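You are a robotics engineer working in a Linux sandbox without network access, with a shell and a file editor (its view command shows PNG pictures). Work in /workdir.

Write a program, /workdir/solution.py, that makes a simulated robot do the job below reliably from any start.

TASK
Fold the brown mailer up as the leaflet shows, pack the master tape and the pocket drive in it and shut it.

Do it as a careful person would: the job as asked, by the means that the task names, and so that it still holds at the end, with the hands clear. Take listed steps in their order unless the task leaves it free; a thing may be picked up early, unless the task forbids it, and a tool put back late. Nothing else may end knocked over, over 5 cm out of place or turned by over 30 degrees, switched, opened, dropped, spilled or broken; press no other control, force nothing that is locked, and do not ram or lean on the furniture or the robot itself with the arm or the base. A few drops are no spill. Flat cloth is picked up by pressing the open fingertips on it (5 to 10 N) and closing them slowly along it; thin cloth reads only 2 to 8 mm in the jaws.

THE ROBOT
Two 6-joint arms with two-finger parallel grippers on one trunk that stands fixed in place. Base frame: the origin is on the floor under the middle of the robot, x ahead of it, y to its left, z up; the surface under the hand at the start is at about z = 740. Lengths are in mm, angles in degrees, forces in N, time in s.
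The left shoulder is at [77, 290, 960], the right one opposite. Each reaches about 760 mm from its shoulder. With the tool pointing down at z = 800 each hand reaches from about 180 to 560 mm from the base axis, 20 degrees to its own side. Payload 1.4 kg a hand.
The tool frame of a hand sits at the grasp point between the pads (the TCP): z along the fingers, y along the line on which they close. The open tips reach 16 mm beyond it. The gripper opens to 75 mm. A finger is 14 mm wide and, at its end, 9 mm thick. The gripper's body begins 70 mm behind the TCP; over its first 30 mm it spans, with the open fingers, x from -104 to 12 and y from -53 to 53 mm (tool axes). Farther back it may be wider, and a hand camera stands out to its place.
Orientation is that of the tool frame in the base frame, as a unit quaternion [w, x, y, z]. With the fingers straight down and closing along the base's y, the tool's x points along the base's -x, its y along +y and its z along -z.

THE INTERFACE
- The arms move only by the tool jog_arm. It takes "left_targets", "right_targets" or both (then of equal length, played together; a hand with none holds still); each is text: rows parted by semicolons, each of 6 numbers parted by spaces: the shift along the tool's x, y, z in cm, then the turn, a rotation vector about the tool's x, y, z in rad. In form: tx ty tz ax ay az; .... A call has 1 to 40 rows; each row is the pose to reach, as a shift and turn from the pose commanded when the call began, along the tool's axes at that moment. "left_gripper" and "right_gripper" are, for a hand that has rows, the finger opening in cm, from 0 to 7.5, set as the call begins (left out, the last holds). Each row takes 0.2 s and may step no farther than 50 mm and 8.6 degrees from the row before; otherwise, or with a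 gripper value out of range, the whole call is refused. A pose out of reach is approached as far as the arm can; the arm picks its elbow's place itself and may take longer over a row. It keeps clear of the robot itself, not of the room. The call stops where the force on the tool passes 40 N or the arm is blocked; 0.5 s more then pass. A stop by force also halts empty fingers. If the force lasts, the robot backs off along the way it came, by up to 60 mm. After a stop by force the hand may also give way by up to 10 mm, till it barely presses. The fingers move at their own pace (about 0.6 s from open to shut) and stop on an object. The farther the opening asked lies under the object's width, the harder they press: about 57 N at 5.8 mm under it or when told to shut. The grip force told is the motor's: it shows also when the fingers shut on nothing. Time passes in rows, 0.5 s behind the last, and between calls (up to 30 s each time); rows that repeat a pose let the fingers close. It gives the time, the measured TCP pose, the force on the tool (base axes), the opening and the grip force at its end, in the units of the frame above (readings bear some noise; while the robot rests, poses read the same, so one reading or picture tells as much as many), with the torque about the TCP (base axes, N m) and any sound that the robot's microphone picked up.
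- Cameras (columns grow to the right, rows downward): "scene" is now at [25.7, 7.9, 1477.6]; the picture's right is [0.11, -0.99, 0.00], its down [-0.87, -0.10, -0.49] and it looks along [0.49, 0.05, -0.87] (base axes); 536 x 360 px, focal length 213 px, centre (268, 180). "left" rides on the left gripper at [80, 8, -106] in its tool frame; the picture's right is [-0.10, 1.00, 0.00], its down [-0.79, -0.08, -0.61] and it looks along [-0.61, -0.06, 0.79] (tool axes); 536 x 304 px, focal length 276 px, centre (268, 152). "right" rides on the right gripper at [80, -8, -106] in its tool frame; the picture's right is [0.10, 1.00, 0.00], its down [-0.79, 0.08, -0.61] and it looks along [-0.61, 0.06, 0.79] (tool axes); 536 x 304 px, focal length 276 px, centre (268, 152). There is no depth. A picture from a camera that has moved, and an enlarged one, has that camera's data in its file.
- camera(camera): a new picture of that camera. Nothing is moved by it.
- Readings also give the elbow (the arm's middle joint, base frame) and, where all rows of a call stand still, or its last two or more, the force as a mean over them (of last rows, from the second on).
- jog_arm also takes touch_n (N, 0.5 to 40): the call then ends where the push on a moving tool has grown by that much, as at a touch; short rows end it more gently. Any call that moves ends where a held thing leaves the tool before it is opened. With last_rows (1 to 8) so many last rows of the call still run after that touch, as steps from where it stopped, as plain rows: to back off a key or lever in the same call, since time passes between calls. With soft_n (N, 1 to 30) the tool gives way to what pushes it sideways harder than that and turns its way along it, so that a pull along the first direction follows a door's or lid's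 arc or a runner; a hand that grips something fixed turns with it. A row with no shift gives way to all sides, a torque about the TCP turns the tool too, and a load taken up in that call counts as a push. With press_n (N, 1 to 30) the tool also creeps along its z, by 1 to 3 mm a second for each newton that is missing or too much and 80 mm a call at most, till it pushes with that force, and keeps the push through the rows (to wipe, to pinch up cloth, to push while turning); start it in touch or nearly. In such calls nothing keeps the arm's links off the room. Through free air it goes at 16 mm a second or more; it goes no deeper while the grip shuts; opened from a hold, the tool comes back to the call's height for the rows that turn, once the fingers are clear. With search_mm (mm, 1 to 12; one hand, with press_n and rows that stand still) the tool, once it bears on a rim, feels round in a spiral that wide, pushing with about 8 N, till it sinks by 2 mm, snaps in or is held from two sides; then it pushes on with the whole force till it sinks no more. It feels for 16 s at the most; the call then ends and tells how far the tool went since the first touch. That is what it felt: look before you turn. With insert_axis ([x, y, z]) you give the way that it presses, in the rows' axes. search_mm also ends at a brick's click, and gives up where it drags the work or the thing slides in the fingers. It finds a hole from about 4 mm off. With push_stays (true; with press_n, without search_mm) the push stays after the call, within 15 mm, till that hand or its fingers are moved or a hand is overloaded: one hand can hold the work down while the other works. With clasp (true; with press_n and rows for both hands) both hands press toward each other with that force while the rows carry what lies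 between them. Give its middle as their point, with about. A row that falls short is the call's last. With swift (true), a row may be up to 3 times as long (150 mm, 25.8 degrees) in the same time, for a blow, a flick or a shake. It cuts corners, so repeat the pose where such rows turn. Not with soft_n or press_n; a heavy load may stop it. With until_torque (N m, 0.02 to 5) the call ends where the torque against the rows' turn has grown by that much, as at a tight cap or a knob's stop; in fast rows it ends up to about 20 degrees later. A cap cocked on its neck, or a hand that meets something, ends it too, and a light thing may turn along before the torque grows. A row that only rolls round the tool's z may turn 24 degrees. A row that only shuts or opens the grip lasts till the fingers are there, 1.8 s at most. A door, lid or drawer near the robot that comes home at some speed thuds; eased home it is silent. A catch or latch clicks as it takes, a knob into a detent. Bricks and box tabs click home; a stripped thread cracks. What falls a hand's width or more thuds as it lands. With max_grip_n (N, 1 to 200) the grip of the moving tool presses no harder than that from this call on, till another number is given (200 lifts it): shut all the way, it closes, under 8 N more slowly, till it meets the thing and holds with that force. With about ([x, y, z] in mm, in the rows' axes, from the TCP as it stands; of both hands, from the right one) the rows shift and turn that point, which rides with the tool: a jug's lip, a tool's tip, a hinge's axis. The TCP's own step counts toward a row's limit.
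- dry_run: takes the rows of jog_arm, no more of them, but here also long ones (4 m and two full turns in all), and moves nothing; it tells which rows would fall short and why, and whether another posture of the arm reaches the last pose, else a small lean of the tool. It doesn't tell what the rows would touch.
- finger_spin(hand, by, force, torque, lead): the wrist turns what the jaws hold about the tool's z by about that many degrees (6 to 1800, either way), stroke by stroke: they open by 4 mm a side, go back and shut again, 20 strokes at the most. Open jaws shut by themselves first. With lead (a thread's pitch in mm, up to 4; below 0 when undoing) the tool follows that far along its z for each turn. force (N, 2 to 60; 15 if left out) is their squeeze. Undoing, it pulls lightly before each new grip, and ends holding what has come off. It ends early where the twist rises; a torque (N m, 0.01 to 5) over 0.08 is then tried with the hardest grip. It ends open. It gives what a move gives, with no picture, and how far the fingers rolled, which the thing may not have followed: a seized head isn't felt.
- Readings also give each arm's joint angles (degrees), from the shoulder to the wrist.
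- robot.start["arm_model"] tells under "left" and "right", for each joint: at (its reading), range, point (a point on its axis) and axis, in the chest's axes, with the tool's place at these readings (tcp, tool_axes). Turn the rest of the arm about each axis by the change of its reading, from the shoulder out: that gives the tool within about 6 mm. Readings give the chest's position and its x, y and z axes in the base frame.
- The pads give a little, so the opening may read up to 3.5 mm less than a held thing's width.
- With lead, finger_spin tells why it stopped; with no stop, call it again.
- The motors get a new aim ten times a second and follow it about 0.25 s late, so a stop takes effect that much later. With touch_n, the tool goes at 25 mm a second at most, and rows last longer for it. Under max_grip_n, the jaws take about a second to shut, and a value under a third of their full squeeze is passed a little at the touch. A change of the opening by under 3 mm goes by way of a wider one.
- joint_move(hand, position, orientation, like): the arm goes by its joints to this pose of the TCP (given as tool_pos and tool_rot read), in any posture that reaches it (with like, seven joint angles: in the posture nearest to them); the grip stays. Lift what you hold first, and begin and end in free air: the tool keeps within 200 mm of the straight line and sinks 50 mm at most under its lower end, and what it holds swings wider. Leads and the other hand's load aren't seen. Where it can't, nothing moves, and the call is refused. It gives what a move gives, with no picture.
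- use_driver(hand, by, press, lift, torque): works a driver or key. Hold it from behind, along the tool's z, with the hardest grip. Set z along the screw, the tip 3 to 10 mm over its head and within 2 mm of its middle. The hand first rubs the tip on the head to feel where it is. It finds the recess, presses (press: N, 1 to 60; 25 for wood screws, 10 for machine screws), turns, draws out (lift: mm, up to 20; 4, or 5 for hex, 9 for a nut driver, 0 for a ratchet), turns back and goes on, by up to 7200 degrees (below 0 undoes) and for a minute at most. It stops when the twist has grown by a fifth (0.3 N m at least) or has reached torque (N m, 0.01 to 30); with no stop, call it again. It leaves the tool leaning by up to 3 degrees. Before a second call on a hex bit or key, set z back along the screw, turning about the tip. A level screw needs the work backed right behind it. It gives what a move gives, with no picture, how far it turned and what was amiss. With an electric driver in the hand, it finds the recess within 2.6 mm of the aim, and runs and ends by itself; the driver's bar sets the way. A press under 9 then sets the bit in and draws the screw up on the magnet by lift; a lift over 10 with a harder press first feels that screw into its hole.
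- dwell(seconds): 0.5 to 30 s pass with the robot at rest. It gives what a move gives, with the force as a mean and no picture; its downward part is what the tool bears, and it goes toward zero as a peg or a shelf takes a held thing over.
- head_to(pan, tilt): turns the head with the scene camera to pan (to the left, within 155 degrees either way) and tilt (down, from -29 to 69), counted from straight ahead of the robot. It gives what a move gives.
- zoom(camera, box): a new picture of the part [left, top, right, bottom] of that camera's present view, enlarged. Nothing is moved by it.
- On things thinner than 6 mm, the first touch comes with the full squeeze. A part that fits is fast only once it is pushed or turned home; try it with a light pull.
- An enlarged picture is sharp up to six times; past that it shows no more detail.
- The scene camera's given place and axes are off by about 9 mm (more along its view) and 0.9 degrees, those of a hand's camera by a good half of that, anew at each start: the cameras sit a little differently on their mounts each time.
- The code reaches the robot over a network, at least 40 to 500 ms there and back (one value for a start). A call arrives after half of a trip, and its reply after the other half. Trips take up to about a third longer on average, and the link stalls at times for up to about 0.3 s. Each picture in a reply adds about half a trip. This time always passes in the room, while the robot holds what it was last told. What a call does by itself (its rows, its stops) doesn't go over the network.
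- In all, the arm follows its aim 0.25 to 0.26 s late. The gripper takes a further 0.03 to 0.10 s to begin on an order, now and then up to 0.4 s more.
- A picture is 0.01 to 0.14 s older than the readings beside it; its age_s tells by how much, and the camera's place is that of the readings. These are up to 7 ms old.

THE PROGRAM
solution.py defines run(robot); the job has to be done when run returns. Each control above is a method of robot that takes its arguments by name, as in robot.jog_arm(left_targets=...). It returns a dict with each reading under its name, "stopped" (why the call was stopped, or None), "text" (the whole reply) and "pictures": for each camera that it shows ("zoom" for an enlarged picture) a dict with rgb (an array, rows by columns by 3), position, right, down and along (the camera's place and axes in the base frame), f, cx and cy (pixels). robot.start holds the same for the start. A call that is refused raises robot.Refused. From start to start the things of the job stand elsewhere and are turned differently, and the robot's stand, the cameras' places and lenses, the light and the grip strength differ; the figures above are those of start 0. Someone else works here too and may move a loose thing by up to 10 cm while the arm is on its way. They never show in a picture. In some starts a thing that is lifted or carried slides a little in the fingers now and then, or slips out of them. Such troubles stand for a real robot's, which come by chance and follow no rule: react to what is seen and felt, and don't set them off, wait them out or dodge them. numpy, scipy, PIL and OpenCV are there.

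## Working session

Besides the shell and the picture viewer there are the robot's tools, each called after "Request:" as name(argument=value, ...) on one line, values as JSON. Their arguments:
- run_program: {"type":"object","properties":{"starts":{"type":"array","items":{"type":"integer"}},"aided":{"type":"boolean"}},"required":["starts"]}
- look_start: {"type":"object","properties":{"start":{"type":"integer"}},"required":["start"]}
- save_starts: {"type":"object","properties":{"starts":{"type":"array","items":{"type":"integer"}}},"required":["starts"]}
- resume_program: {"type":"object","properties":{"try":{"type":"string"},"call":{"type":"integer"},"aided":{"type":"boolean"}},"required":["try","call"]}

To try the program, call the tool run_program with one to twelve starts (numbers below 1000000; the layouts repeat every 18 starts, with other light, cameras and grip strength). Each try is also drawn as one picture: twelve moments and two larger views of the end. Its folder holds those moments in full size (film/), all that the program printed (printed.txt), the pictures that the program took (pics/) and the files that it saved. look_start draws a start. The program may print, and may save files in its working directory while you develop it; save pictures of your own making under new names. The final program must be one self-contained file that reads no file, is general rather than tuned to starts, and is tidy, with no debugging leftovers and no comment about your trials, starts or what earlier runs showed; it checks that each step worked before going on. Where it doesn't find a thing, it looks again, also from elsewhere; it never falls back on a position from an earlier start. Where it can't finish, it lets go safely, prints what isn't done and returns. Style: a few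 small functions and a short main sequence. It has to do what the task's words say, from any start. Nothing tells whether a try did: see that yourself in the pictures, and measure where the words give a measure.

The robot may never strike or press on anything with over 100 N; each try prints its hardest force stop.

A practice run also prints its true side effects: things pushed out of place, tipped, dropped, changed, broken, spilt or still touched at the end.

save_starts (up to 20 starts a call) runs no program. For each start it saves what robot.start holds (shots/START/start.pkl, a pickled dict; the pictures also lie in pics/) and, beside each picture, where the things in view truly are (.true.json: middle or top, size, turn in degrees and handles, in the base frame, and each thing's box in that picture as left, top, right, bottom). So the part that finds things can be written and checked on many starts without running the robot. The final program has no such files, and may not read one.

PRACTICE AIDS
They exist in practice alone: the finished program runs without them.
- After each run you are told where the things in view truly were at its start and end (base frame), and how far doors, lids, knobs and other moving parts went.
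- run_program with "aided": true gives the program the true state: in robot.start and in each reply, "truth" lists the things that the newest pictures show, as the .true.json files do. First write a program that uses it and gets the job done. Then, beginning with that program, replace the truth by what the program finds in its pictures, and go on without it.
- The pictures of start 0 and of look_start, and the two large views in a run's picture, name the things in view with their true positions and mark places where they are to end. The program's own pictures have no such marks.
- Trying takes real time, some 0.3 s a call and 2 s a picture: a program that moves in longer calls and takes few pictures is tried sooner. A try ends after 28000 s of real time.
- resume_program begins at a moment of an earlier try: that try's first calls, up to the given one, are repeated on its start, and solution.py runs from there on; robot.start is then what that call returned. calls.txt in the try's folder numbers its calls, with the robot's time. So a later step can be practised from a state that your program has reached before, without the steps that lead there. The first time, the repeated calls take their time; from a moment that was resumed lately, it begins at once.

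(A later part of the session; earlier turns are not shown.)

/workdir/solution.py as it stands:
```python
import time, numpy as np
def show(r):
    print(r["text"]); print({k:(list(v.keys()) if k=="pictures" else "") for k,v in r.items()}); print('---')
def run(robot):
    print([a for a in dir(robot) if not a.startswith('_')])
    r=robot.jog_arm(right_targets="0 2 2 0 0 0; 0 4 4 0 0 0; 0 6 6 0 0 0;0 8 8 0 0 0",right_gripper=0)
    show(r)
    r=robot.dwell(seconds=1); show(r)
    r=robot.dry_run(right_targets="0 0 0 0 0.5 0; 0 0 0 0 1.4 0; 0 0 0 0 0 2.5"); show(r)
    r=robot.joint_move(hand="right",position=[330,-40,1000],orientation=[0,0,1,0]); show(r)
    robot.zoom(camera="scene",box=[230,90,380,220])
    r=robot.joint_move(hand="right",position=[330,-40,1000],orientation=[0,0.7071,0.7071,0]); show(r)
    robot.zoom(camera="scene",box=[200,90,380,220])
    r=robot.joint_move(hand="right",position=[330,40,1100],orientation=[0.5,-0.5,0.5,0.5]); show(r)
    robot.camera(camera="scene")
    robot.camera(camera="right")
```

Request:
run_program(starts=[7], aided=true)

```text
start 7: the program crashed; ended at 4 s after 4 calls; force stops 0; side effects: none; picture: runs/003_start7/film.png
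truly, at the start (base frame, mm): brown mailer middle [436.0, 99.0, 742.0], turned 4.0 degrees; master tape middle [427.0, -185.0, 748.0], turned 63.0 degrees; brown mailer inside top [436.0, 103.0, 743.0], turned 4.0 degrees; pocket drive middle [292.0, -99.0, 748.0], turned -133.0 degrees; green synth lead middle [328.0, 462.0, 743.0]; red synth lead middle [328.0, 551.0, 743.0]; brown mailer left front ear middle [340.0, 11.0, 742.0], turned to -0.0 degrees (shut 90.0, open 0.0); green plug middle [423.0, 483.0, 746.0], turned -90.0 degrees; green plug middle [423.0, 441.0, 746.0], turned -90.0 degrees; red plug middle [423.0, 530.0, 746.0], turned -90.0 degrees; red plug middle [423.0, 572.0, 746.0], turned -90.0 degrees; brown mailer tuck flap middle [418.0, 337.0, 741.0], turned to 0.0 degrees (shut 90.0, open 0.0); brown mailer front wall middle [442.0, 18.0, 742.0], turned to -0.0 degrees (shut 90.0, open 0.0); white plug middle [424.0, 619.0, 746.0], turned -90.0 degrees; brown mailer left wall top middle [289.0, 88.0, 742.0], turned to -0.0 degrees (shut 90.0, open 0.0); brown mailer left lid wing middle [330.0, 254.0, 742.0], turned to -0.0 degrees (shut 90.0, open 0.0)
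truly, at the end (base frame, mm): brown mailer middle [436.0, 99.0, 742.0], turned 4.0 degrees; master tape middle [427.0, -185.0, 748.0], turned 63.0 degrees; brown mailer inside top [436.0, 103.0, 743.0], turned 4.0 degrees; pocket drive middle [292.0, -99.0, 748.0], turned -133.0 degrees; brown mailer left front ear middle [340.0, 11.0, 742.0], turned to -0.0 degrees (shut 90.0, open 0.0); brown mailer left wall top middle [289.0, 88.0, 742.0], turned to -0.0 degrees (shut 90.0, open 0.0); brown mailer left outer wall middle [322.0, 90.0, 742.0], turned to -0.0 degrees (shut 90.0, open 0.0); brown mailer left inner wall middle [256.0, 85.0, 742.0], turned to -0.0 degrees (shut 90.0, open 0.0); brown mailer front wall middle [442.0, 18.0, 742.0], turned to -0.0 degrees (shut 90.0, open 0.0); green synth lead middle [328.0, 462.0, 743.0]; red synth lead middle [328.0, 551.0, 743.0]; brown mailer left back ear middle [328.0, 172.0, 742.0], turned to -0.0 degrees (shut 90.0, open 0.0); green plug middle [423.0, 483.0, 746.0], turned -90.0 degrees; green plug middle [423.0, 441.0, 746.0], turned -90.0 degrees; red plug middle [423.0, 530.0, 746.0], turned -90.0 degrees; brown mailer right front ear middle [544.0, 26.0, 742.0], turned to -0.0 degrees (shut 90.0, open 0.0)
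truly, parts that move: brown mailer left front ear turns from 90 (shut) to 0 (open) degrees: -0 at the start, -0 to -0 on the way, -0 at the end; brown mailer tuck flap turns from 90 (shut) to 0 (open) degrees: 0 at the start, 0 to 0 on the way, 0 at the end; brown mailer front wall turns from 90 (shut) to 0 (open) degrees: -0 at the start, -0 to -0 on the way, -0 at the end; brown mailer left wall top turns from 90 (shut) to 0 (open) degrees: -0 at the start, -0 to -0 on the way, -0 at the end; brown mailer left lid wing turns from 90 (shut) to 0 (open) degrees: -0 at the start, -0 to -0 on the way, -0 at the end; brown mailer left outer wall turns from 90 (shut) to 0 (open) degrees: -0 at the start, -0 to -0 on the way, -0 at the end; brown mailer left inner wall turns from 90 (shut) to 0 (open) degrees: -0 at the start, -0 to -0 on the way, -0 at the end; brown mailer left back ear turns from 90 (shut) to 0 (open) degrees: -0 at the start, -0 to -0 on the way, -0 at the end
'', 'right_opening': '', 'right_grasp_force': '', 'right_joint angles': '', 'right_elbow': '', "right joints allow a turn about the tool's z of": '', 'chest position': '', 'chest axes': '', 'head pan, tilt': '', 'truth': '', 'pictures': []}
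---
time_s: 3.2
left_tool_pos: [260.5, 464.8, 982.0]
left_tool_rot: [0.0, -0.001, 1.0, 0.006]
left_contact_force: [-0.3, 0.1, -0.4]
left_mean force: [-0.08, -0.09, 0.0]
left_wrist_torque: [0.01, -0.03, 0.04]
left_opening: 75.1
left_grasp_force: 0.1
left_joint angles: [-33.7, 4.5, 0.0, 99.4, 75.7, 90.6, -33.6]
left_elbow: [94.9, 322.6, 1221.3]
right_tool_pos: [307.6, -48.4, 908.8]
right_tool_rot: [-0.003, -0.002, 1.0, 0.003]
right_contact_force: [-0.7, -0.6, -1.2]
right_mean force: [-1.06, -1.22, -0.3]
right_wrist_torque: [0.03, 0.0, 0.01]
right_opening: 0.0
right_grasp_force: 35.7
right_joint angles: [40.6, 26.6, 0.0, 88.0, 65.5, 89.6, 40.5]
right_elbow: [165.8, -212.5, 1193.3]
chest position: [-0.2, 0.0, 960.1]
chest axes: [[1.0, 0.0, 0.0], [0.0, 1.0, 0.0], [0.0, 0.0, 1.0]]
head pan, tilt: [-1.4, 64.2]
{'stopped': '', 'text': '', 'time_s': '', 'left_tool_pos': '', 'left_tool_rot': '', 'left_contact_force': '', 'left_mean force': '', 'left_wrist_torque': '', 'left_opening': '', 'left_grasp_force': '', 'left_joint angles': '', 'left_elbow': '', 'right_tool_pos': '', 'right_tool_rot': '', 'right_contact_force': '', 'right_mean force': '', 'right_wrist_torque': '', 'right_opening': '', 'right_grasp_force': '', 'right_joint angles': '', 'right_elbow': '', 'chest position': '', 'chest axes': '', 'head pan, tilt': '', 'truth': '', 'pictures': []}
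---
right hand would fall short: row 1, 2, 3 (row 1: joint 4 at its end (1 is at the shoulder); short by 1.0 mm and 6.0 degrees; no clear posture reaches the last pose from here)
{'stopped': '', 'text': '', 'right hand would fall short': '', 'truth': '', 'pictures': []}
---
Traceback (most recent call last):
  File "solution.py", line 10, in run
    r=robot.joint_move(hand="right",position=[330,-40,1000],orientation=[0,0,1,0]); show(r)
Refused: it found no way there; nothing moved
```

```bash
cd /workdir; head -40 runs/003_start7/printed.txt; cat runs/003_start7/calls.txt; python3 -c "
import pickle,numpy as np
for s in range(18):
    d=pickle.load(open(f'shots/{s}/start.pkl','rb'))
    print(s,d['chest position'],d['left_tool_pos'],d['right_tool_pos'],d['left_tool_rot'],d['head pan, tilt'],d['pictures']['scene']['f'],d['pictures']['left']['f'],d['pictures']['right']['f'], d['pictures']['scene']['position'],d['pictures']['scene']['rgb'].shape,d['pictures']['left']['rgb'].shape)
"; python3 -c "
import importlib
for m in ['mujoco','matplotlib','numba','torch','sklearn','skimage','pybullet','trimesh','shapely']:
    try: importlib.import_module(m); print(m,'yes')
    except Exception as e: print(m,'no')
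"
```

```text
['Refused', 'start']
time_s: 1.5
left_tool_pos: [260.4, 464.9, 982.0]
left_tool_rot: [0.0, -0.001, 1.0, 0.006]
left_contact_force: [-1.5, 0.4, 0.8]
left_wrist_torque: [0.02, 0.01, -0.01]
left_opening: 75.1
left_grasp_force: 0.0
left_joint angles: [-33.7, 4.5, 0.0, 99.4, 75.7, 90.6, -33.6]
left_elbow: [94.9, 322.6, 1221.3]
right_tool_pos: [307.7, -48.4, 908.6]
right_tool_rot: [-0.003, -0.001, 1.0, 0.002]
right_contact_force: [-4.7, -4.1, -0.7]
right_wrist_torque: [-0.01, 0.0, 0.02]
right_opening: 0.0
right_grasp_force: 35.4
right_joint angles: [40.6, 26.6, 0.0, 88.0, 65.5, 89.6, 40.5]
right_elbow: [165.8, -212.5, 1193.3]
right joints allow a turn about the tool's z of: [70.0, -160.0]
chest position: [-0.2, 0.0, 960.1]
chest axes: [[1.0, 0.0, 0.0], [0.0, 1.0, 0.0], [0.0, 0.0, 1.0]]
head pan, tilt: [-1.4, 64.2]
{'stopped': '', 'text': '', 'time_s': '', 'left_tool_pos': '', 'left_tool_rot': '', 'left_contact_force': '', 'left_wrist_torque': '', 'left_opening': '', 'left_grasp_force': '', 'left_joint angles': '', 'left_elbow': '', 'right_tool_pos': '', 'right_tool_rot': '', 'right_contact_force': '', 'right_wrist_torque': '', 'right_opening': '', 'right_grasp_force': '', 'right_joint angles': '', 'right_elbow': '', "right joints allow a turn about the tool's z of": '', 'chest position': '', 'chest axes': '', 'head pan, tilt': '', 'truth': '', 'pictures': []}
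---
time_s: 3.2
left_tool_pos: [260.5, 464.8, 982.0]
left_tool_rot: [0.0, -0.001, 1.0, 0.006]
left_contact_force: [-0.3, 0.1, -0.4]
left_mean force: [-0.08, -0.09, 0.0]
left_wrist_torque: [0.01, -0.03, 0.04]
left_opening: 75.1
left_grasp_force: 0.1
left_joint angles: [-33.7, 4.5, 0.0, 99.4, 75.7, 90.6, -33.6]
left_elbow: [94.9, 322.6, 1221.3]
right_tool_pos: [307.6, -48.4, 908.8]
right_tool_rot: [-0.003, -0.002, 1.0, 0.003]
right_contact_force: [-0.7, -0.6, -1.2]
right_mean force: [-1.06, -1.22, -0.3]
right_wrist_torque: [0.03, 0.0, 0.01]
right_opening: 0.0
1 1.5 s jog_arm
2 3.2 s dwell
3 3.4 s dry_run
0 [-0.1, -0.0, 959.9] [304.4, 136.1, 956.9] [309.0, -124.4, 956.3] [0.0, 0.0, 1.0, -0.002] [6.3, 60.7] 213.1 276.2 276.2 [  25.7    7.9 1477.6] (360, 536, 3) (304, 536, 3)
1 [0.1, 0.1, 959.9] [323.4, 79.0, 957.2] [311.0, -242.5, 1014.0] [-0.001, 0.002, 1.0, -0.002] [-10.9, 63.3] 250.5 276.2 276.2 [  21.3  -13.  1474.4] (360, 536, 3) (304, 536, 3)
2 [-0.1, 0.0, 960.1] [309.4, 124.2, 990.7] [344.4, -191.7, 955.9] [-0.001, 0.001, 1.0, -0.002] [-1.1, 58.3] 234.3 276.2 276.2 [ 2.9200e+01 -1.4000e+00  1.4806e+03] (360, 536, 3) (304, 536, 3)
3 [0.0, -0.1, 959.9] [331.1, 216.0, 954.9] [277.9, -439.9, 1006.1] [0.002, 0.0, 1.0, 0.001] [0.5, 62.1] 213.4 276.2 276.2 [2.4200e+01 6.0000e-01 1.4758e+03] (360, 536, 3) (304, 536, 3)
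4 [0.1, 0.2, 959.9] [264.0, 64.2, 972.3] [326.1, -222.9, 951.7] [-0.004, 0.001, 1.0, 0.0] [-4.4, 70.0] 231.0 276.2 276.2 [  12.5   -4.5 1467. ] (360, 536, 3) (304, 536, 3)
5 [-0.1, -0.1, 960.0] [281.8, 433.1, 982.0] [370.9, -227.7, 950.8] [0.0, 0.0, 1.0, 0.006] [-3.1, 61.2] 236.7 276.2 276.2 [  25.3   -3.9 1477. ] (360, 536, 3) (304, 536, 3)
6 [-0.1, -0.1, 960.0] [311.9, 117.2, 951.7] [316.8, -102.6, 972.6] [-0.002, 0.001, 1.0, -0.002] [4.1, 61.4] 264.6 276.2 276.2 [  25.     5.1 1476.7] (360, 536, 3) (304, 536, 3)
7 [-0.2, 0.0, 960.1] [260.5, 464.7, 982.0] [307.6, -127.0, 986.7] [0.0, -0.001, 1.0, 0.006] [-1.4, 64.2] 218.6 276.2 276.2 [  21.2   -1.7 1473.4] (360, 536, 3) (304, 536, 3)
8 [-0.1, 0.0, 960.1] [268.9, 41.9, 996.3] [321.7, -323.4, 1006.4] [-0.002, 0.001, 1.0, 0.004] [-23.2, 64.7] 217.0 276.2 276.2 [  15.2  -26.2 1472.8] (360, 536, 3) (304, 536, 3)
9 [-0.0, -0.1, 960.2] [279.0, 435.4, 981.2] [323.4, -227.2, 951.5] [-0.001, 0.0, 1.0, 0.005] [-22.9, 54.4] 208.0 276.2 276.2 [  27.8  -31.3 1486. ] (360, 536, 3) (304, 536, 3)
10 [0.1, -0.0, 959.9] [268.4, 450.9, 991.2] [313.0, -116.9, 976.9] [0.0, 0.001, 1.0, 0.008] [-11.8, 57.5] 203.2 276.2 276.2 [  28.7  -15.5 1481.7] (360, 536, 3) (304, 536, 3)
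11 [0.1, 0.1, 959.9] [323.9, 86.6, 951.4] [339.1, -201.4, 976.5] [0.001, -0.001, 1.0, 0.001] [-16.1, 63.0] 278.4 276.2 276.2 [  20.1  -19.1 1474.7] (360, 536, 3) (304, 536, 3)
12 [0.0, -0.0, 960.0] [327.8, 72.2, 951.1] [327.8, -219.4, 981.7] [0.003, 0.0, 1.0, -0.003] [-10.0, 60.5] 243.7 276.2 276.2 [  25.2  -12.5 1477.8] (360, 536, 3) (304, 536, 3)
13 [-0.0, -0.1, 960.0] [271.7, 8.2, 978.5] [322.2, -280.7, 1014.4] [-0.002, 0.001, 1.0, -0.003] [-23.0, 63.4] 220.9 276.2 276.2 [  17.   -26.7 1474.3] (360, 536, 3) (304, 536, 3)
14 [-0.1, -0.2, 959.8] [308.7, 125.9, 956.5] [317.5, -104.8, 956.7] [-0.001, 0.001, 1.0, -0.002] [1.7, 64.7] 275.1 276.2 276.2 [  20.4    2.  1472.7] (360, 536, 3) (304, 536, 3)
15 [0.0, 0.1, 959.8] [346.4, 184.6, 951.4] [281.6, -434.0, 1010.7] [-0.008, 0.001, 1.0, 0.002] [20.3, 56.8] 271.4 276.2 276.2 [  26.4   26.8 1482.7] (360, 536, 3) (304, 536, 3)
16 [0.1, -0.3, 960.0] [272.0, 25.2, 953.4] [291.2, -265.2, 1021.0] [0.002, 0.002, 1.0, -0.004] [-5.9, 66.2] 247.4 276.2 276.2 [  18.    -6.6 1471. ] (360, 536, 3) (304, 536, 3)
17 [-0.0, -0.1, 960.1] [355.8, 165.8, 951.7] [302.1, -144.7, 1014.1] [-0.005, 0.002, 1.0, -0.001] [-0.7, 60.6] 230.5 276.2 276.2 [ 2.6300e+01 -8.0000e-01  1.4777e+03] (360, 536, 3) (304, 536, 3)
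mujoco yes
matplotlib no
numba no
torch no
sklearn no
skimage no
pybullet no
trimesh no
shapely no
```

```bash
mkdir -p /workdir/dev; cd /workdir; python3 -c "import mujoco; print(mujoco.__version__)"; cat > dev/kin.py <<'EOF'
import numpy as np
from scipy.spatial.transform import Rotation as Rot
def rv(v): return Rot.from_rotvec(v).as_matrix()
def q2R(q): return Rot.from_quat([q[1],q[2],q[3],q[0]]).as_matrix()
def R2q(R):
    x,y,z,w=Rot.from_matrix(R).as_quat(); return [w,x,y,z]
def log(R): return Rot.from_matrix(R).as_rotvec()
def rot(axis,a):
    x,y,z=axis; c,s=np.cos(a),np.sin(a); C=1-c
    return np.array([[c+x*x*C,x*y*C-z*s,x*z*C+y*s],[y*x*C+z*s,c+y*y*C,y*z*C-x*s],[z*x*C-y*s,z*y*C+x*s,c+z*z*C]])
J=[0,1,3,4,5,6]
class Kin:
    def __init__(s,m,chest=(0,0,960)):
        s.at=np.radians(m['at'])[J]; s.rng=np.radians(m['range'])[J]
        s.pt=np.array(m['point'])[J]+chest; s.ax=np.array(m['axis'])[J]; s.ax/=np.linalg.norm(s.ax,axis=1)[:,None]
        s.tcp=np.array(m['tcp'])+chest; s.R0=Rot.from_matrix(np.array(m['tool_axes']).T).as_matrix()
    def fk(s,q,full=False):
        R=np.eye(3); t=np.zeros(3); P=[];A=[]
        for i in range(6):
            P.append(R@s.pt[i]+t); A.append(R@s.ax[i])
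            r=rot(s.ax[i],q[i]-s.at[i]); t=t+R@(s.pt[i]-r@s.pt[i]); R=R@r
        p=R@s.tcp+t
        return (p,R@s.R0,np.array(P),np.array(A)) if full else (p,R@s.R0)
    def ik(s,p,R,q0=None,it=40,lim=True):
        q=(s.at if q0 is None else q0).copy()
        for _ in range(it):
            p1,R1,P,A=s.fk(q,True)
            e=np.r_[p-p1,200*log(R@R1.T)]
            if np.linalg.norm(e)<0.05: break
            Jm=np.vstack([np.cross(A,p1-P).T,200*A.T])
            dq=np.linalg.solve(Jm.T@Jm+25*np.eye(6),Jm.T@e)
            q=q+dq*min(1,0.5/np.abs(dq).max())
            if lim: q=np.clip(q,s.rng[:,0],s.rng[:,1])
        return q,np.linalg.norm(e)
    def margin(s,q): return np.degrees(np.minimum(q-s.rng[:,0],s.rng[:,1]-q))
EOF
cat > dev/t1.py <<'EOF'
import pickle,sys; sys.path.insert(0,'dev')
from kin import *
np.set_printoptions(precision=1,suppress=True,linewidth=200)
d=pickle.load(open('shots/0/start.pkl','rb'))
k=Kin(d['arm_model']['right'])
print(k.fk(np.radians([40.6, 26.6, 88.0, 65.5, 89.6, 40.5])))
D=np.diag([-1,1,-1.])
for p,R in [([330,-40,1000],D),([330,-100,1000],rot([1,0,0],np.pi/2)@D),([330,-100,1000],rot([1,0,0],np.pi/2)@D@rot([0,0,1],np.pi/2)),([330,-100,1000],rot([1,0,0],np.pi/2)@D@rot([0,0,1],-np.pi/2)),([400,0,1100],rot([1,0,0],np.pi/2)@D),([400,0,1100],rot([1,0,0],np.pi/2)@D@rot([0,0,1],np.pi/2)),([400,0,1100],rot([1,0,0],np.pi/2)@D@rot([0,0,1],-np.pi/2))]:
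    q,e=k.ik(np.array(p),R); print(np.degrees(q),e,R[:,2])
EOF
python3 dev/t1.py
```

```text
3.10.0
(array([307.9, -48.3, 908.7]), array([[-1., -0., -0.],
       [-0.,  1.,  0.],
       [ 0.,  0., -1.]]))
[39.6 32.6 57.9 88.  90.  39.6] 8.188206760500758 [ 0.  0. -1.]
[  6.1  18.3 142.  -70.3   6.1  90. ] 0.01584794390043827 [ 0.  1. -0.]
[  6.7  30.6 149.7 -88.    6.5 118. ] 213.37997580940316 [ 0.  1. -0.]
[  7.1   0.3 149.  -59.3   7.1   0. ] 0.000430553347634459 [ 0.  1. -0.]
[ 19.2  18.9 110.7 -39.6  19.2  90. ] 0.031441276181684574 [ 0.  1. -0.]
[ 20.6  21.8 123.6 -55.1  20.5 118. ] 220.80046626502508 [ 0.  1. -0.]
[ 21.5   6.8 114.9 -31.8  21.5   0. ] 0.046527485921742676 [ 0.  1. -0.]
```

```bash
cd /workdir; cat > dev/mot.py <<'EOF'
np.set_printoptions(precision=1,suppress=True,linewidth=200)
D0=np.diag([-1,1,-1.])
X,Y,Z=np.eye(3)
class Bot:
    def __init__(s,robot,model=None):
        s.r=robot; st=robot.start; s.last=st
        m=st.get('arm_model') or model
        s.kin={h:Kin(m[h]) for h in ('left','right')}
        s.cmd={h:s.pose(h) for h in s.kin}
        s.truth={}; s.note(st)
    def note(s,r):
        if 'left_tool_pos' in r: s.last=r
        tr=r.get('truth')
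        if tr:
            for t in (tr['things'] if isinstance(tr,dict) else tr): s.truth[t['name'].replace('brown mailer ','')]=t
        return r
    def pose(s,h): return np.array(s.last[h+'_tool_pos']),q2R(s.last[h+'_tool_rot'])
    def q(s,h): return np.radians(s.last[h+'_joint angles'])[J]
    def dense(s,h,way,step=25,turn=7):
        p0,R0=s.cmd[h]; out=[]
        for p,R in way:
            p=np.asarray(p,float); w=log(R0.T@R)
            n=max(1,int(np.ceil(max(np.linalg.norm(p-p0)/step,np.degrees(np.linalg.norm(w))/turn)-1e-6)))
            out+=[(p0+(p-p0)*i/n,R0@rv(w*i/n)) for i in range(1,n+1)]; p0,R0=p,R
        return out
    def play(s,rows,grip={},**kw):
        n=max(len(v) for v in rows.values())
        rows={h:v+[v[-1]]*(n-len(v)) for h,v in rows.items()}
        for a in range(0,n,40):
            args=dict(kw)
            for h,v in rows.items():
                p0,R0=s.cmd[h]
                args[h+'_targets']='; '.join(' '.join('%.4f'%x for x in np.r_[R0.T@(p-p0)/10,log(R0.T@R)]) for p,R in v[a:a+40])
                if h in grip: args[h+'_gripper']=grip[h]/10
            r=s.note(s.r.jog_arm(**args))
            for h,v in rows.items(): s.cmd[h]=s.pose(h) if r['stopped'] else v[a:a+40][-1]
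            if r['stopped']: print('STOPPED',r['stopped']); break
        return r
    def go(s,h,way,grip=None,step=25,turn=7,**kw):
        return s.play({h:s.dense(h,way,step,turn)},{} if grip is None else {h:grip},**kw)
    def jgo(s,h,p,R,grip=None,q0=None):
        k=s.kin[h]; qa,_=k.ik(*s.cmd[h],s.q(h)); qb,e=k.ik(np.array(p,float),R,qa if q0 is None else q0)
        if e>1: print('ik err',e,np.degrees(qb))
        n=int(np.degrees(np.abs(qb-qa)).max()/4)+1
        return s.go(h,[k.fk(qa+(qb-qa)*i/n) for i in range(1,n+1)],grip,step=45,turn=8)
    def zoom(s,c,box): return s.note(s.r.zoom(camera=c,box=[float(b) for b in box]))['pictures']['zoom']
    def cam(s,c): return s.note(s.r.camera(camera=c))['pictures'][c]
    def zoom_at(s,p,rad,pic=None):
        pic=pic or s.r.start['pictures']['scene']
        d=np.array(p)-pic['position']; z=d@pic['along']; u=pic['cx']+pic['f']*(d@pic['right'])/z; v=pic['cy']+pic['f']*(d@pic['down'])/z
        h=rad*pic['f']/z; w=h*536/360
        u=np.clip(u,w,536-w); v=np.clip(v,h,360-h)
        return s.zoom('scene',[u-w,v-h,u+w,v+h])
EOF
cat > dev/build.sh <<'EOF'
#!/bin/bash
cd /workdir; cat dev/kin.py dev/mot.py "$@" > solution.py
EOF
chmod +x dev/build.sh
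cat > dev/sheet.py <<'EOF'
import sys,glob
from PIL import Image,ImageDraw
def sheet(fs,out,cols=3,sc=1.0):
    ims=[Image.open(f).convert('RGB') for f in fs]
    w=int(max(i.width for i in ims)*sc);h=int(max(i.height for i in ims)*sc)
    W=Image.new('RGB',(w*cols,h*((len(ims)+cols-1)//cols)))
    for i,(im,f) in enumerate(zip(ims,fs)):
        im=im.resize((int(im.width*sc),int(im.height*sc)),Image.LANCZOS); ImageDraw.Draw(im).text((3,3),f.split('/')[-1],fill=(255,255,0))
        W.paste(im,((i%cols)*w,(i//cols)*h))
    W.save(out)
if __name__=='__main__':
    run=sorted(glob.glob(f'/workdir/runs/{sys.argv[1]}*'))[-1]
    pat=sys.argv[2] if len(sys.argv)>2 else ''
    fs=[f for f in sorted(glob.glob(run+'/pics/*.png')) if pat in f.split('/')[-1] and not f.split('/')[-1].startswith('000')]
    a=int(sys.argv[3]) if len(sys.argv)>3 else 0; b=int(sys.argv[4]) if len(sys.argv)>4 else 999
    sheet(fs[a:b],'/workdir/pics/s.png',int(sys.argv[5]) if len(sys.argv)>5 else 3,float(sys.argv[6]) if len(sys.argv)>6 else 1); print(len(fs))
EOF
cat > dev/e1.py <<'EOF'
def run(robot):
    b=Bot(robot); print(type(robot.start['truth']), str(robot.start['truth'])[:300])
    b.cam('right')
    Rh=rot(X,np.pi/2)@D0
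    for R,g in [(Rh,0),(Rh,40),(Rh@rot(Z,-np.pi/2),0),(Rh@rot(Z,-np.pi/2),40),(Rh@rot(Z,-np.pi),40),(Rh@rot(Z,-np.pi*3/4),40)]:
        b.jgo('right',[330,0,1150],R,g); print(b.pose('right')[0],np.degrees(b.q('right')))
        b.zoom_at([330,-50,1150],110)
    b.go('right',[b.cmd['right']],0); b.cam('right')
EOF
dev/build.sh dev/e1.py
```

```text
(no output)
```

Request:
run_program(starts=[7], aided=true)

```text
start 7: the program ran to its end; ended at 26 s after 15 calls; force stops 0; side effects: none; picture: runs/004_start7/film.png
truly, at the start (base frame, mm): brown mailer middle [436.0, 99.0, 742.0], turned 4.0 degrees; master tape middle [427.0, -185.0, 748.0], turned 63.0 degrees; brown mailer inside top [436.0, 103.0, 743.0], turned 4.0 degrees; pocket drive middle [292.0, -99.0, 748.0], turned -133.0 degrees; green synth lead middle [328.0, 462.0, 743.0]; red synth lead middle [328.0, 551.0, 743.0]; brown mailer left front ear middle [340.0, 11.0, 742.0], turned to -0.0 degrees (shut 90.0, open 0.0); green plug middle [423.0, 483.0, 746.0], turned -90.0 degrees; green plug middle [423.0, 441.0, 746.0], turned -90.0 degrees; red plug middle [423.0, 530.0, 746.0], turned -90.0 degrees; red plug middle [423.0, 572.0, 746.0], turned -90.0 degrees; brown mailer tuck flap middle [418.0, 337.0, 741.0], turned to 0.0 degrees (shut 90.0, open 0.0); brown mailer front wall middle [442.0, 18.0, 742.0], turned to -0.0 degrees (shut 90.0, open 0.0); white plug middle [424.0, 619.0, 746.0], turned -90.0 degrees; brown mailer left wall top middle [289.0, 88.0, 742.0], turned to -0.0 degrees (shut 90.0, open 0.0); brown mailer left lid wing middle [330.0, 254.0, 742.0], turned to -0.0 degrees (shut 90.0, open 0.0)
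truly, at the end (base frame, mm): brown mailer middle [436.0, 99.0, 742.0], turned 4.0 degrees; master tape middle [427.0, -185.0, 748.0], turned 63.0 degrees; brown mailer inside top [436.0, 103.0, 743.0], turned 4.0 degrees; pocket drive middle [292.0, -99.0, 748.0], turned -133.0 degrees; green synth lead middle [328.0, 462.0, 743.0]; red synth lead middle [328.0, 551.0, 743.0]; green plug middle [423.0, 483.0, 746.0], turned -90.0 degrees; green plug middle [423.0, 441.0, 746.0], turned -90.0 degrees; red plug middle [423.0, 530.0, 746.0], turned -90.0 degrees; red plug middle [423.0, 572.0, 746.0], turned -90.0 degrees; brown mailer tuck flap middle [418.0, 337.0, 741.0], turned to 0.0 degrees (shut 90.0, open 0.0); white plug middle [424.0, 619.0, 746.0], turned -90.0 degrees; brown mailer left lid wing middle [330.0, 254.0, 742.0], turned to -0.0 degrees (shut 90.0, open 0.0); brown mailer lid middle [424.0, 261.0, 742.0], turned to 0.0 degrees (shut 90.0, open 0.0); brown mailer left back ear middle [328.0, 172.0, 742.0], turned to -0.0 degrees (shut 90.0, open 0.0); brown mailer right lid wing middle [518.0, 268.0, 742.0], turned to -0.0 degrees (shut 90.0, open 0.0)
truly, parts that move: brown mailer left front ear turns from 90 (shut) to 0 (open) degrees: -0 at the start, -0 to -0 on the way, -0 at the end; brown mailer tuck flap turns from 90 (shut) to 0 (open) degrees: 0 at the start, 0 to 0 on the way, 0 at the end; brown mailer front wall turns from 90 (shut) to 0 (open) degrees: -0 at the start, -0 to -0 on the way, -0 at the end; brown mailer left wall top turns from 90 (shut) to 0 (open) degrees: -0 at the start, -0 to -0 on the way, -0 at the end; brown mailer left lid wing turns from 90 (shut) to 0 (open) degrees: -0 at the start, -0 to -0 on the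 way, -0 at the end; brown mailer lid turns from 90 (shut) to 0 (open) degrees: 0 at the start, 0 to 0 on the way, 0 at the end; brown mailer left back ear turns from 90 (shut) to 0 (open) degrees: -0 at the start, -0 to -0 on the way, -0 at the end; brown mailer right lid wing turns from 90 (shut) to 0 (open) degrees: -0 at the start, -0 to -0 on the way, -0 at the end
<class 'list'> [{'name': 'brown mailer', 'centre': [436.0, 99.0, 742.0], 'size': [166.0, 103.0, 3.0], 'yaw': 4.0, 'tilt': 0, 'foot_top_z': [740.0, 743.0]}, {'name': 'master tape', 'centre': [427.0, -185.0, 748.0], 'size': [80.0, 58.0, 17.0], 'yaw': 63.0, 'tilt': 0, 'foot_top_z': [740.0, 757.0]}, {'name': 'brown ma
[ 329.9    0.6 1148. ] [ 23.2   1.3 119.6 -30.3  23.3  89.5]
[ 329.7    0.7 1148.1] [ 23.2   1.3 119.6 -30.2  23.3  89.5]
[ 331.5   -0.2 1149.7] [ 26.2  -9.2 119.3 -20.3  26.3   0.5]
[ 331.7   -0.2 1149.7] [ 26.2  -9.3 119.3 -20.2  26.3   0.2]
[ 330.2   -0.3 1150. ] [ 30.6 -16.8 134.6 -27.4  30.7 -90.2]
[ 329.2   -0.1 1149.1] [ 29.4 -15.7 127.  -20.8  29.6 -45.7]
```

```bash
cd /workdir; python3 dev/sheet.py 004 "" 0 99 3
```

```text
8
```

View /workdir/pics/s.png

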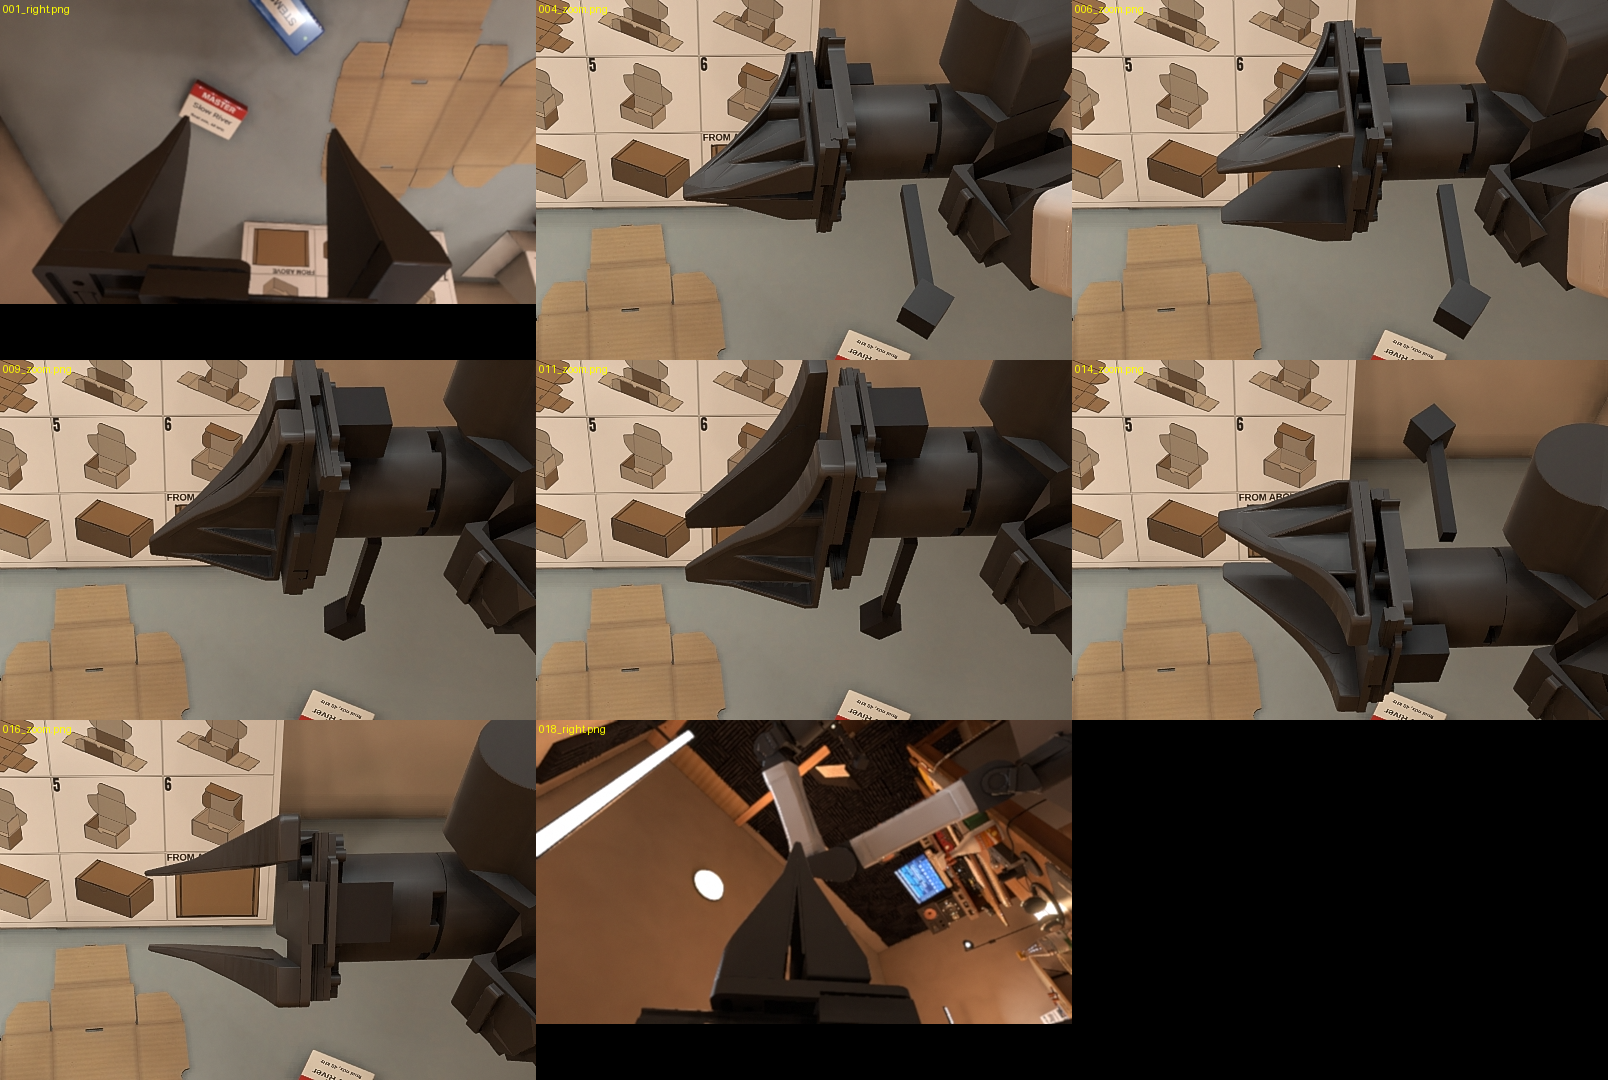

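```bash
cd /workdir; cat >> dev/mot.py <<'EOF'
def frame(z,x):
    z=np.array(z,float); z/=np.linalg.norm(z); x=np.array(x,float); x=x-z*(x@z); x/=np.linalg.norm(x)
    return np.array([x,np.cross(z,x),z]).T
def tip(p,R,y=0): return np.array(p,float)-R@[0,y,16],R
def angles(b):
    m=b.truth['brown mailer']
    return 't=%.0f box %s %s tilt %s | '%(b.last['time_s'],m['centre'],m['yaw'],m['tilt'])+' '.join('%s=%s'%(''.join(w[0] for w in n.split()),t['now']) for n,t in sorted(b.truth.items()) if 'now' in t)
def st(b,h,tag=''):
    p,R=b.pose(h); c,Rc=b.cmd[h]
    print(tag,h,'tip',p+16*R[:,2],'cmd-meas',c-p,'F',b.last[h+'_contact_force'],'op',b.last[h+'_opening'],[l for l in b.last['text'].split('\n') if 'sound' in l or 'heard' in l])
EOF
cat > dev/e2.py <<'EOF'
def run(robot):
    b=Bot(robot)
    m=b.truth['brown mailer']; B=rot(Z,np.radians(m['yaw'])); o=np.array([*m['centre'][:2],740.])
    W=lambda x,y,z: o+B@[x,y,z]
    RL=frame(B@[0,-0.45,-1],-X)
    b.jgo('left',*tip(W(0,25,80),RL),0); b.go('left',[tip(W(0,25,20),RL)]); st(b,'left')
    for z in (12,8,4,0,-4,-8,-12):
        b.go('left',[tip(W(0,25,z),RL)]); st(b,'left',z)
    RR=frame(B@[0,1,-1],-X)
    b.jgo('right',*tip(W(35,-135,80),RR),0)
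    for z in (20,12,8,4,0,-4,-8):
        b.go('right',[tip(W(35,-135,z),RR)]); st(b,'right',z)
    b.zoom_at(W(0,-60,0),130); b.cam('right'); b.cam('scene')
    for y in (-120,-115,-110,-105,-100,-90):
        b.go('right',[tip(W(35,y,-6),RR)],step=5); st(b,'right',y); print(angles(b))
    b.zoom_at(W(0,-60,0),130); b.cam('right'); b.cam('scene')
    print(angles(b))
EOF
dev/build.sh dev/e2.py
```

```text
(no output)
```

Request:
run_program(starts=[7], aided=true)

```text
start 7: the program ran to its end; ended at 29 s after 29 calls; force stops 0; side effects: mailer is still touched; mailer front is still touched; picture: runs/005_start7/film.png
truly, at the start (base frame, mm): brown mailer middle [436.0, 99.0, 742.0], turned 4.0 degrees; master tape middle [427.0, -185.0, 748.0], turned 63.0 degrees; brown mailer inside top [436.0, 103.0, 743.0], turned 4.0 degrees; pocket drive middle [292.0, -99.0, 748.0], turned -133.0 degrees; green synth lead middle [328.0, 462.0, 743.0]; red synth lead middle [328.0, 551.0, 743.0]; brown mailer left front ear middle [340.0, 11.0, 742.0], turned to -0.0 degrees (shut 90.0, open 0.0); green plug middle [423.0, 483.0, 746.0], turned -90.0 degrees; green plug middle [423.0, 441.0, 746.0], turned -90.0 degrees; red plug middle [423.0, 530.0, 746.0], turned -90.0 degrees; red plug middle [423.0, 572.0, 746.0], turned -90.0 degrees; brown mailer tuck flap middle [418.0, 337.0, 741.0], turned to 0.0 degrees (shut 90.0, open 0.0); brown mailer front wall middle [442.0, 18.0, 742.0], turned to -0.0 degrees (shut 90.0, open 0.0); white plug middle [424.0, 619.0, 746.0], turned -90.0 degrees; brown mailer left wall top middle [289.0, 88.0, 742.0], turned to -0.0 degrees (shut 90.0, open 0.0); brown mailer left lid wing middle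 [330.0, 254.0, 742.0], turned to -0.0 degrees (shut 90.0, open 0.0)
truly, at the end (base frame, mm): brown mailer middle [436.0, 99.0, 741.0], turned 4.0 degrees; master tape middle [427.0, -185.0, 748.0], turned 63.0 degrees; brown mailer inside top [436.0, 103.0, 743.0], turned 4.0 degrees; pocket drive middle [292.0, -99.0, 748.0], turned -133.0 degrees; brown mailer back wall middle [430.0, 181.0, 741.0], turned to 0.0 degrees (shut 90.0, open 0.0); brown mailer front wall middle [442.0, 17.0, 742.0], turned to -0.0 degrees (shut 90.0, open 0.0); brown mailer right front ear middle [544.0, 26.0, 742.0], turned to 0.0 degrees (shut 90.0, open 0.0); brown mailer right back ear middle [532.0, 187.0, 741.0], turned to 0.0 degrees (shut 90.0, open 0.0); brown mailer left back ear middle [328.0, 171.0, 741.0], turned to 0.0 degrees (shut 90.0, open 0.0); brown mailer right outer wall middle [550.0, 107.0, 742.0], turned to 0.0 degrees (shut 90.0, open 0.0); brown mailer left outer wall middle [323.0, 90.0, 742.0], turned to 0.0 degrees (shut 90.0, open 0.0); brown mailer lid middle [424.0, 261.0, 741.0], turned to -0.0 degrees (shut 90.0, open 0.0); brown mailer left front ear middle [340.0, 11.0, 742.0], turned to 0.0 degrees (shut 90.0, open 0.0); brown mailer right wall top middle [584.0, 110.0, 742.0], turned to -0.0 degrees (shut 90.0, open 0.0); brown mailer left wall top middle [289.0, 88.0, 742.0], turned to -0.0 degrees (shut 90.0, open 0.0); brown mailer right lid wing middle [518.0, 268.0, 741.0], turned to 0.0 degrees (shut 90.0, open 0.0)
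truly, parts that move: brown mailer left front ear turns from 90 (shut) to 0 (open) degrees: -0 at the start, -0 to -0 on the way, 0 at the end; brown mailer tuck flap turns from 90 (shut) to 0 (open) degrees: 0 at the start, 0 to 0 on the way, 0 at the end; brown mailer front wall turns from 90 (shut) to 0 (open) degrees: -0 at the start, -0 to -0 on the way, -0 at the end; brown mailer left wall top turns from 90 (shut) to 0 (open) degrees: -0 at the start, -0 to -0 on the way, -0 at the end; brown mailer left lid wing turns from 90 (shut) to 0 (open) degrees: -0 at the start, -0 to -0 on the way, -0 at the end; brown mailer back wall turns from 90 (shut) to 0 (open) degrees: -0 at the start, -0 to -0 on the way, 0 at the end; brown mailer left back ear turns from 90 (shut) to 0 (open) degrees: -0 at the start, -0 to -0 on the way, 0 at the end; brown mailer right back ear turns from 90 (shut) to 0 (open) degrees: -0 at the start, -0 to -0 on the way, 0 at the end
 0.5 -0.5 -9.8] F [0.5, 0.5, 4.4] op 0.0 []
-8 left tip [433.5 123.3 745.2] cmd-meas [  0.8   0.5 -13.1] F [-3.5, 1.5, 6.0] op 0.0 []
-12 left tip [433.2 122.6 744.6] cmd-meas [  1.    1.2 -16.5] F [-7.0, 2.6, 8.9] op 0.0 []
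20 right tip [480.9 -32.6 763.1] cmd-meas [-0.6 -0.6 -3.1] F [-7.2, -0.5, 1.7] op 0.1 []
12 right tip [480.2 -33.3 754.2] cmd-meas [ 0.1  0.1 -2.2] F [-1.9, -0.8, 0.5] op 0.1 []
8 right tip [480.  -33.5 749.4] cmd-meas [ 0.3  0.3 -1.4] F [-2.6, -0.4, 1.7] op 0.1 []
4 right tip [479.7 -33.7 746.2] cmd-meas [ 0.6  0.5 -2.2] F [-0.8, 0.5, 0.6] op 0.1 []
0 right tip [479.7 -33.2 745.3] cmd-meas [ 0.6 -0.  -5.3] F [-3.9, -1.0, 1.8] op 0.1 []
-4 right tip [479.3 -32.7 745.1] cmd-meas [ 0.9 -0.4 -9. ] F [-4.4, -1.6, 3.4] op 0.1 []
-8 right tip [478.8 -31.7 745.2] cmd-meas [  1.4  -1.3 -13. ] F [3.7, -0.7, 1.0] op 0.1 []
-120 right tip [481.9 -24.9 745.3] cmd-meas [ -2.6   6.7 -11.2] F [-2.7, -3.8, 3.3] op 0.1 []
t=24 box [436.0, 99.0, 741.0] 4.0 tilt 0 | bw=0.0 fw=-0.0 lbe=0.0 lfe=0.0 llw=-0.0 low=0.0 lwt=-0.0 l=-0.0 rbe=0.0 rfe=0.0 rlw=-0.0 row=0.0 rwt=-0.0 tf=0.0
-115 right tip [483.  -20.5 745.3] cmd-meas [ -4.    7.3 -11.2] F [-7.3, -4.3, 3.5] op 0.1 []
t=24 box [436.0, 99.0, 741.0] 4.0 tilt 0 | bw=0.0 fw=-0.0 lbe=0.0 lfe=0.0 llw=-0.0 low=0.0 lwt=-0.0 l=-0.0 rbe=0.0 rfe=0.0 rlw=-0.0 row=0.0 rwt=-0.0 tf=0.0
-110 right tip [481.2 -11.6 745.3] cmd-meas [ -2.5   3.4 -11.2] F [-3.4, -3.1, 3.2] op 0.1 []
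t=25 box [436.0, 99.0, 741.0] 4.0 tilt 0 | bw=0.0 fw=-0.0 lbe=0.0 lfe=0.0 llw=-0.0 low=0.0 lwt=-0.0 l=-0.0 rbe=0.0 rfe=0.0 rlw=-0.0 row=0.0 rwt=-0.0 tf=0.0
-105 right tip [481.6 -10.2 745.6] cmd-meas [ -3.3   7.  -11.5] F [-1.6, -3.1, 3.3] op 0.1 []
t=26 box [436.0, 99.0, 741.0] 4.0 tilt 0 | bw=0.0 fw=-0.0 lbe=0.0 lfe=0.0 llw=-0.0 low=0.0 lwt=-0.0 l=-0.0 rbe=0.0 rfe=0.0 rlw=-0.0 row=0.0 rwt=-0.0 tf=0.0
-100 right tip [483.3  -2.5 745.3] cmd-meas [ -5.2   4.3 -11.2] F [-5.9, -4.3, 4.2] op 0.1 []
t=27 box [436.0, 99.0, 741.0] 4.0 tilt 0 | bw=0.0 fw=-0.0 lbe=0.0 lfe=0.0 llw=-0.0 low=0.0 lwt=-0.0 l=-0.0 rbe=0.0 rfe=0.0 rlw=-0.0 row=0.0 rwt=-0.0 tf=0.0
-90 right tip [483.3  -1.2 745.7] cmd-meas [ -5.9  13.  -11.6] F [-4.7, -6.2, 4.9] op 0.1 []
t=28 box [436.0, 99.0, 741.0] 4.0 tilt 0 | bw=0.0 fw=-0.0 lbe=0.0 lfe=0.0 llw=-0.0 low=0.0 lwt=-0.0 l=-0.0 rbe=0.0 rfe=0.0 rlw=-0.0 row=0.0 rwt=-0.0 tf=0.0
t=28 box [436.0, 99.0, 741.0] 4.0 tilt 0 | bw=0.0 fw=-0.0 lbe=0.0 lfe=0.0 llw=-0.0 low=0.0 lwt=-0.0 l=-0.0 rbe=0.0 rfe=0.0 rlw=0.0 row=0.0 rwt=-0.0 tf=0.0
```

```bash
cd /workdir; python3 dev/sheet.py 005 "" 0 99 3
```

```text
6
```

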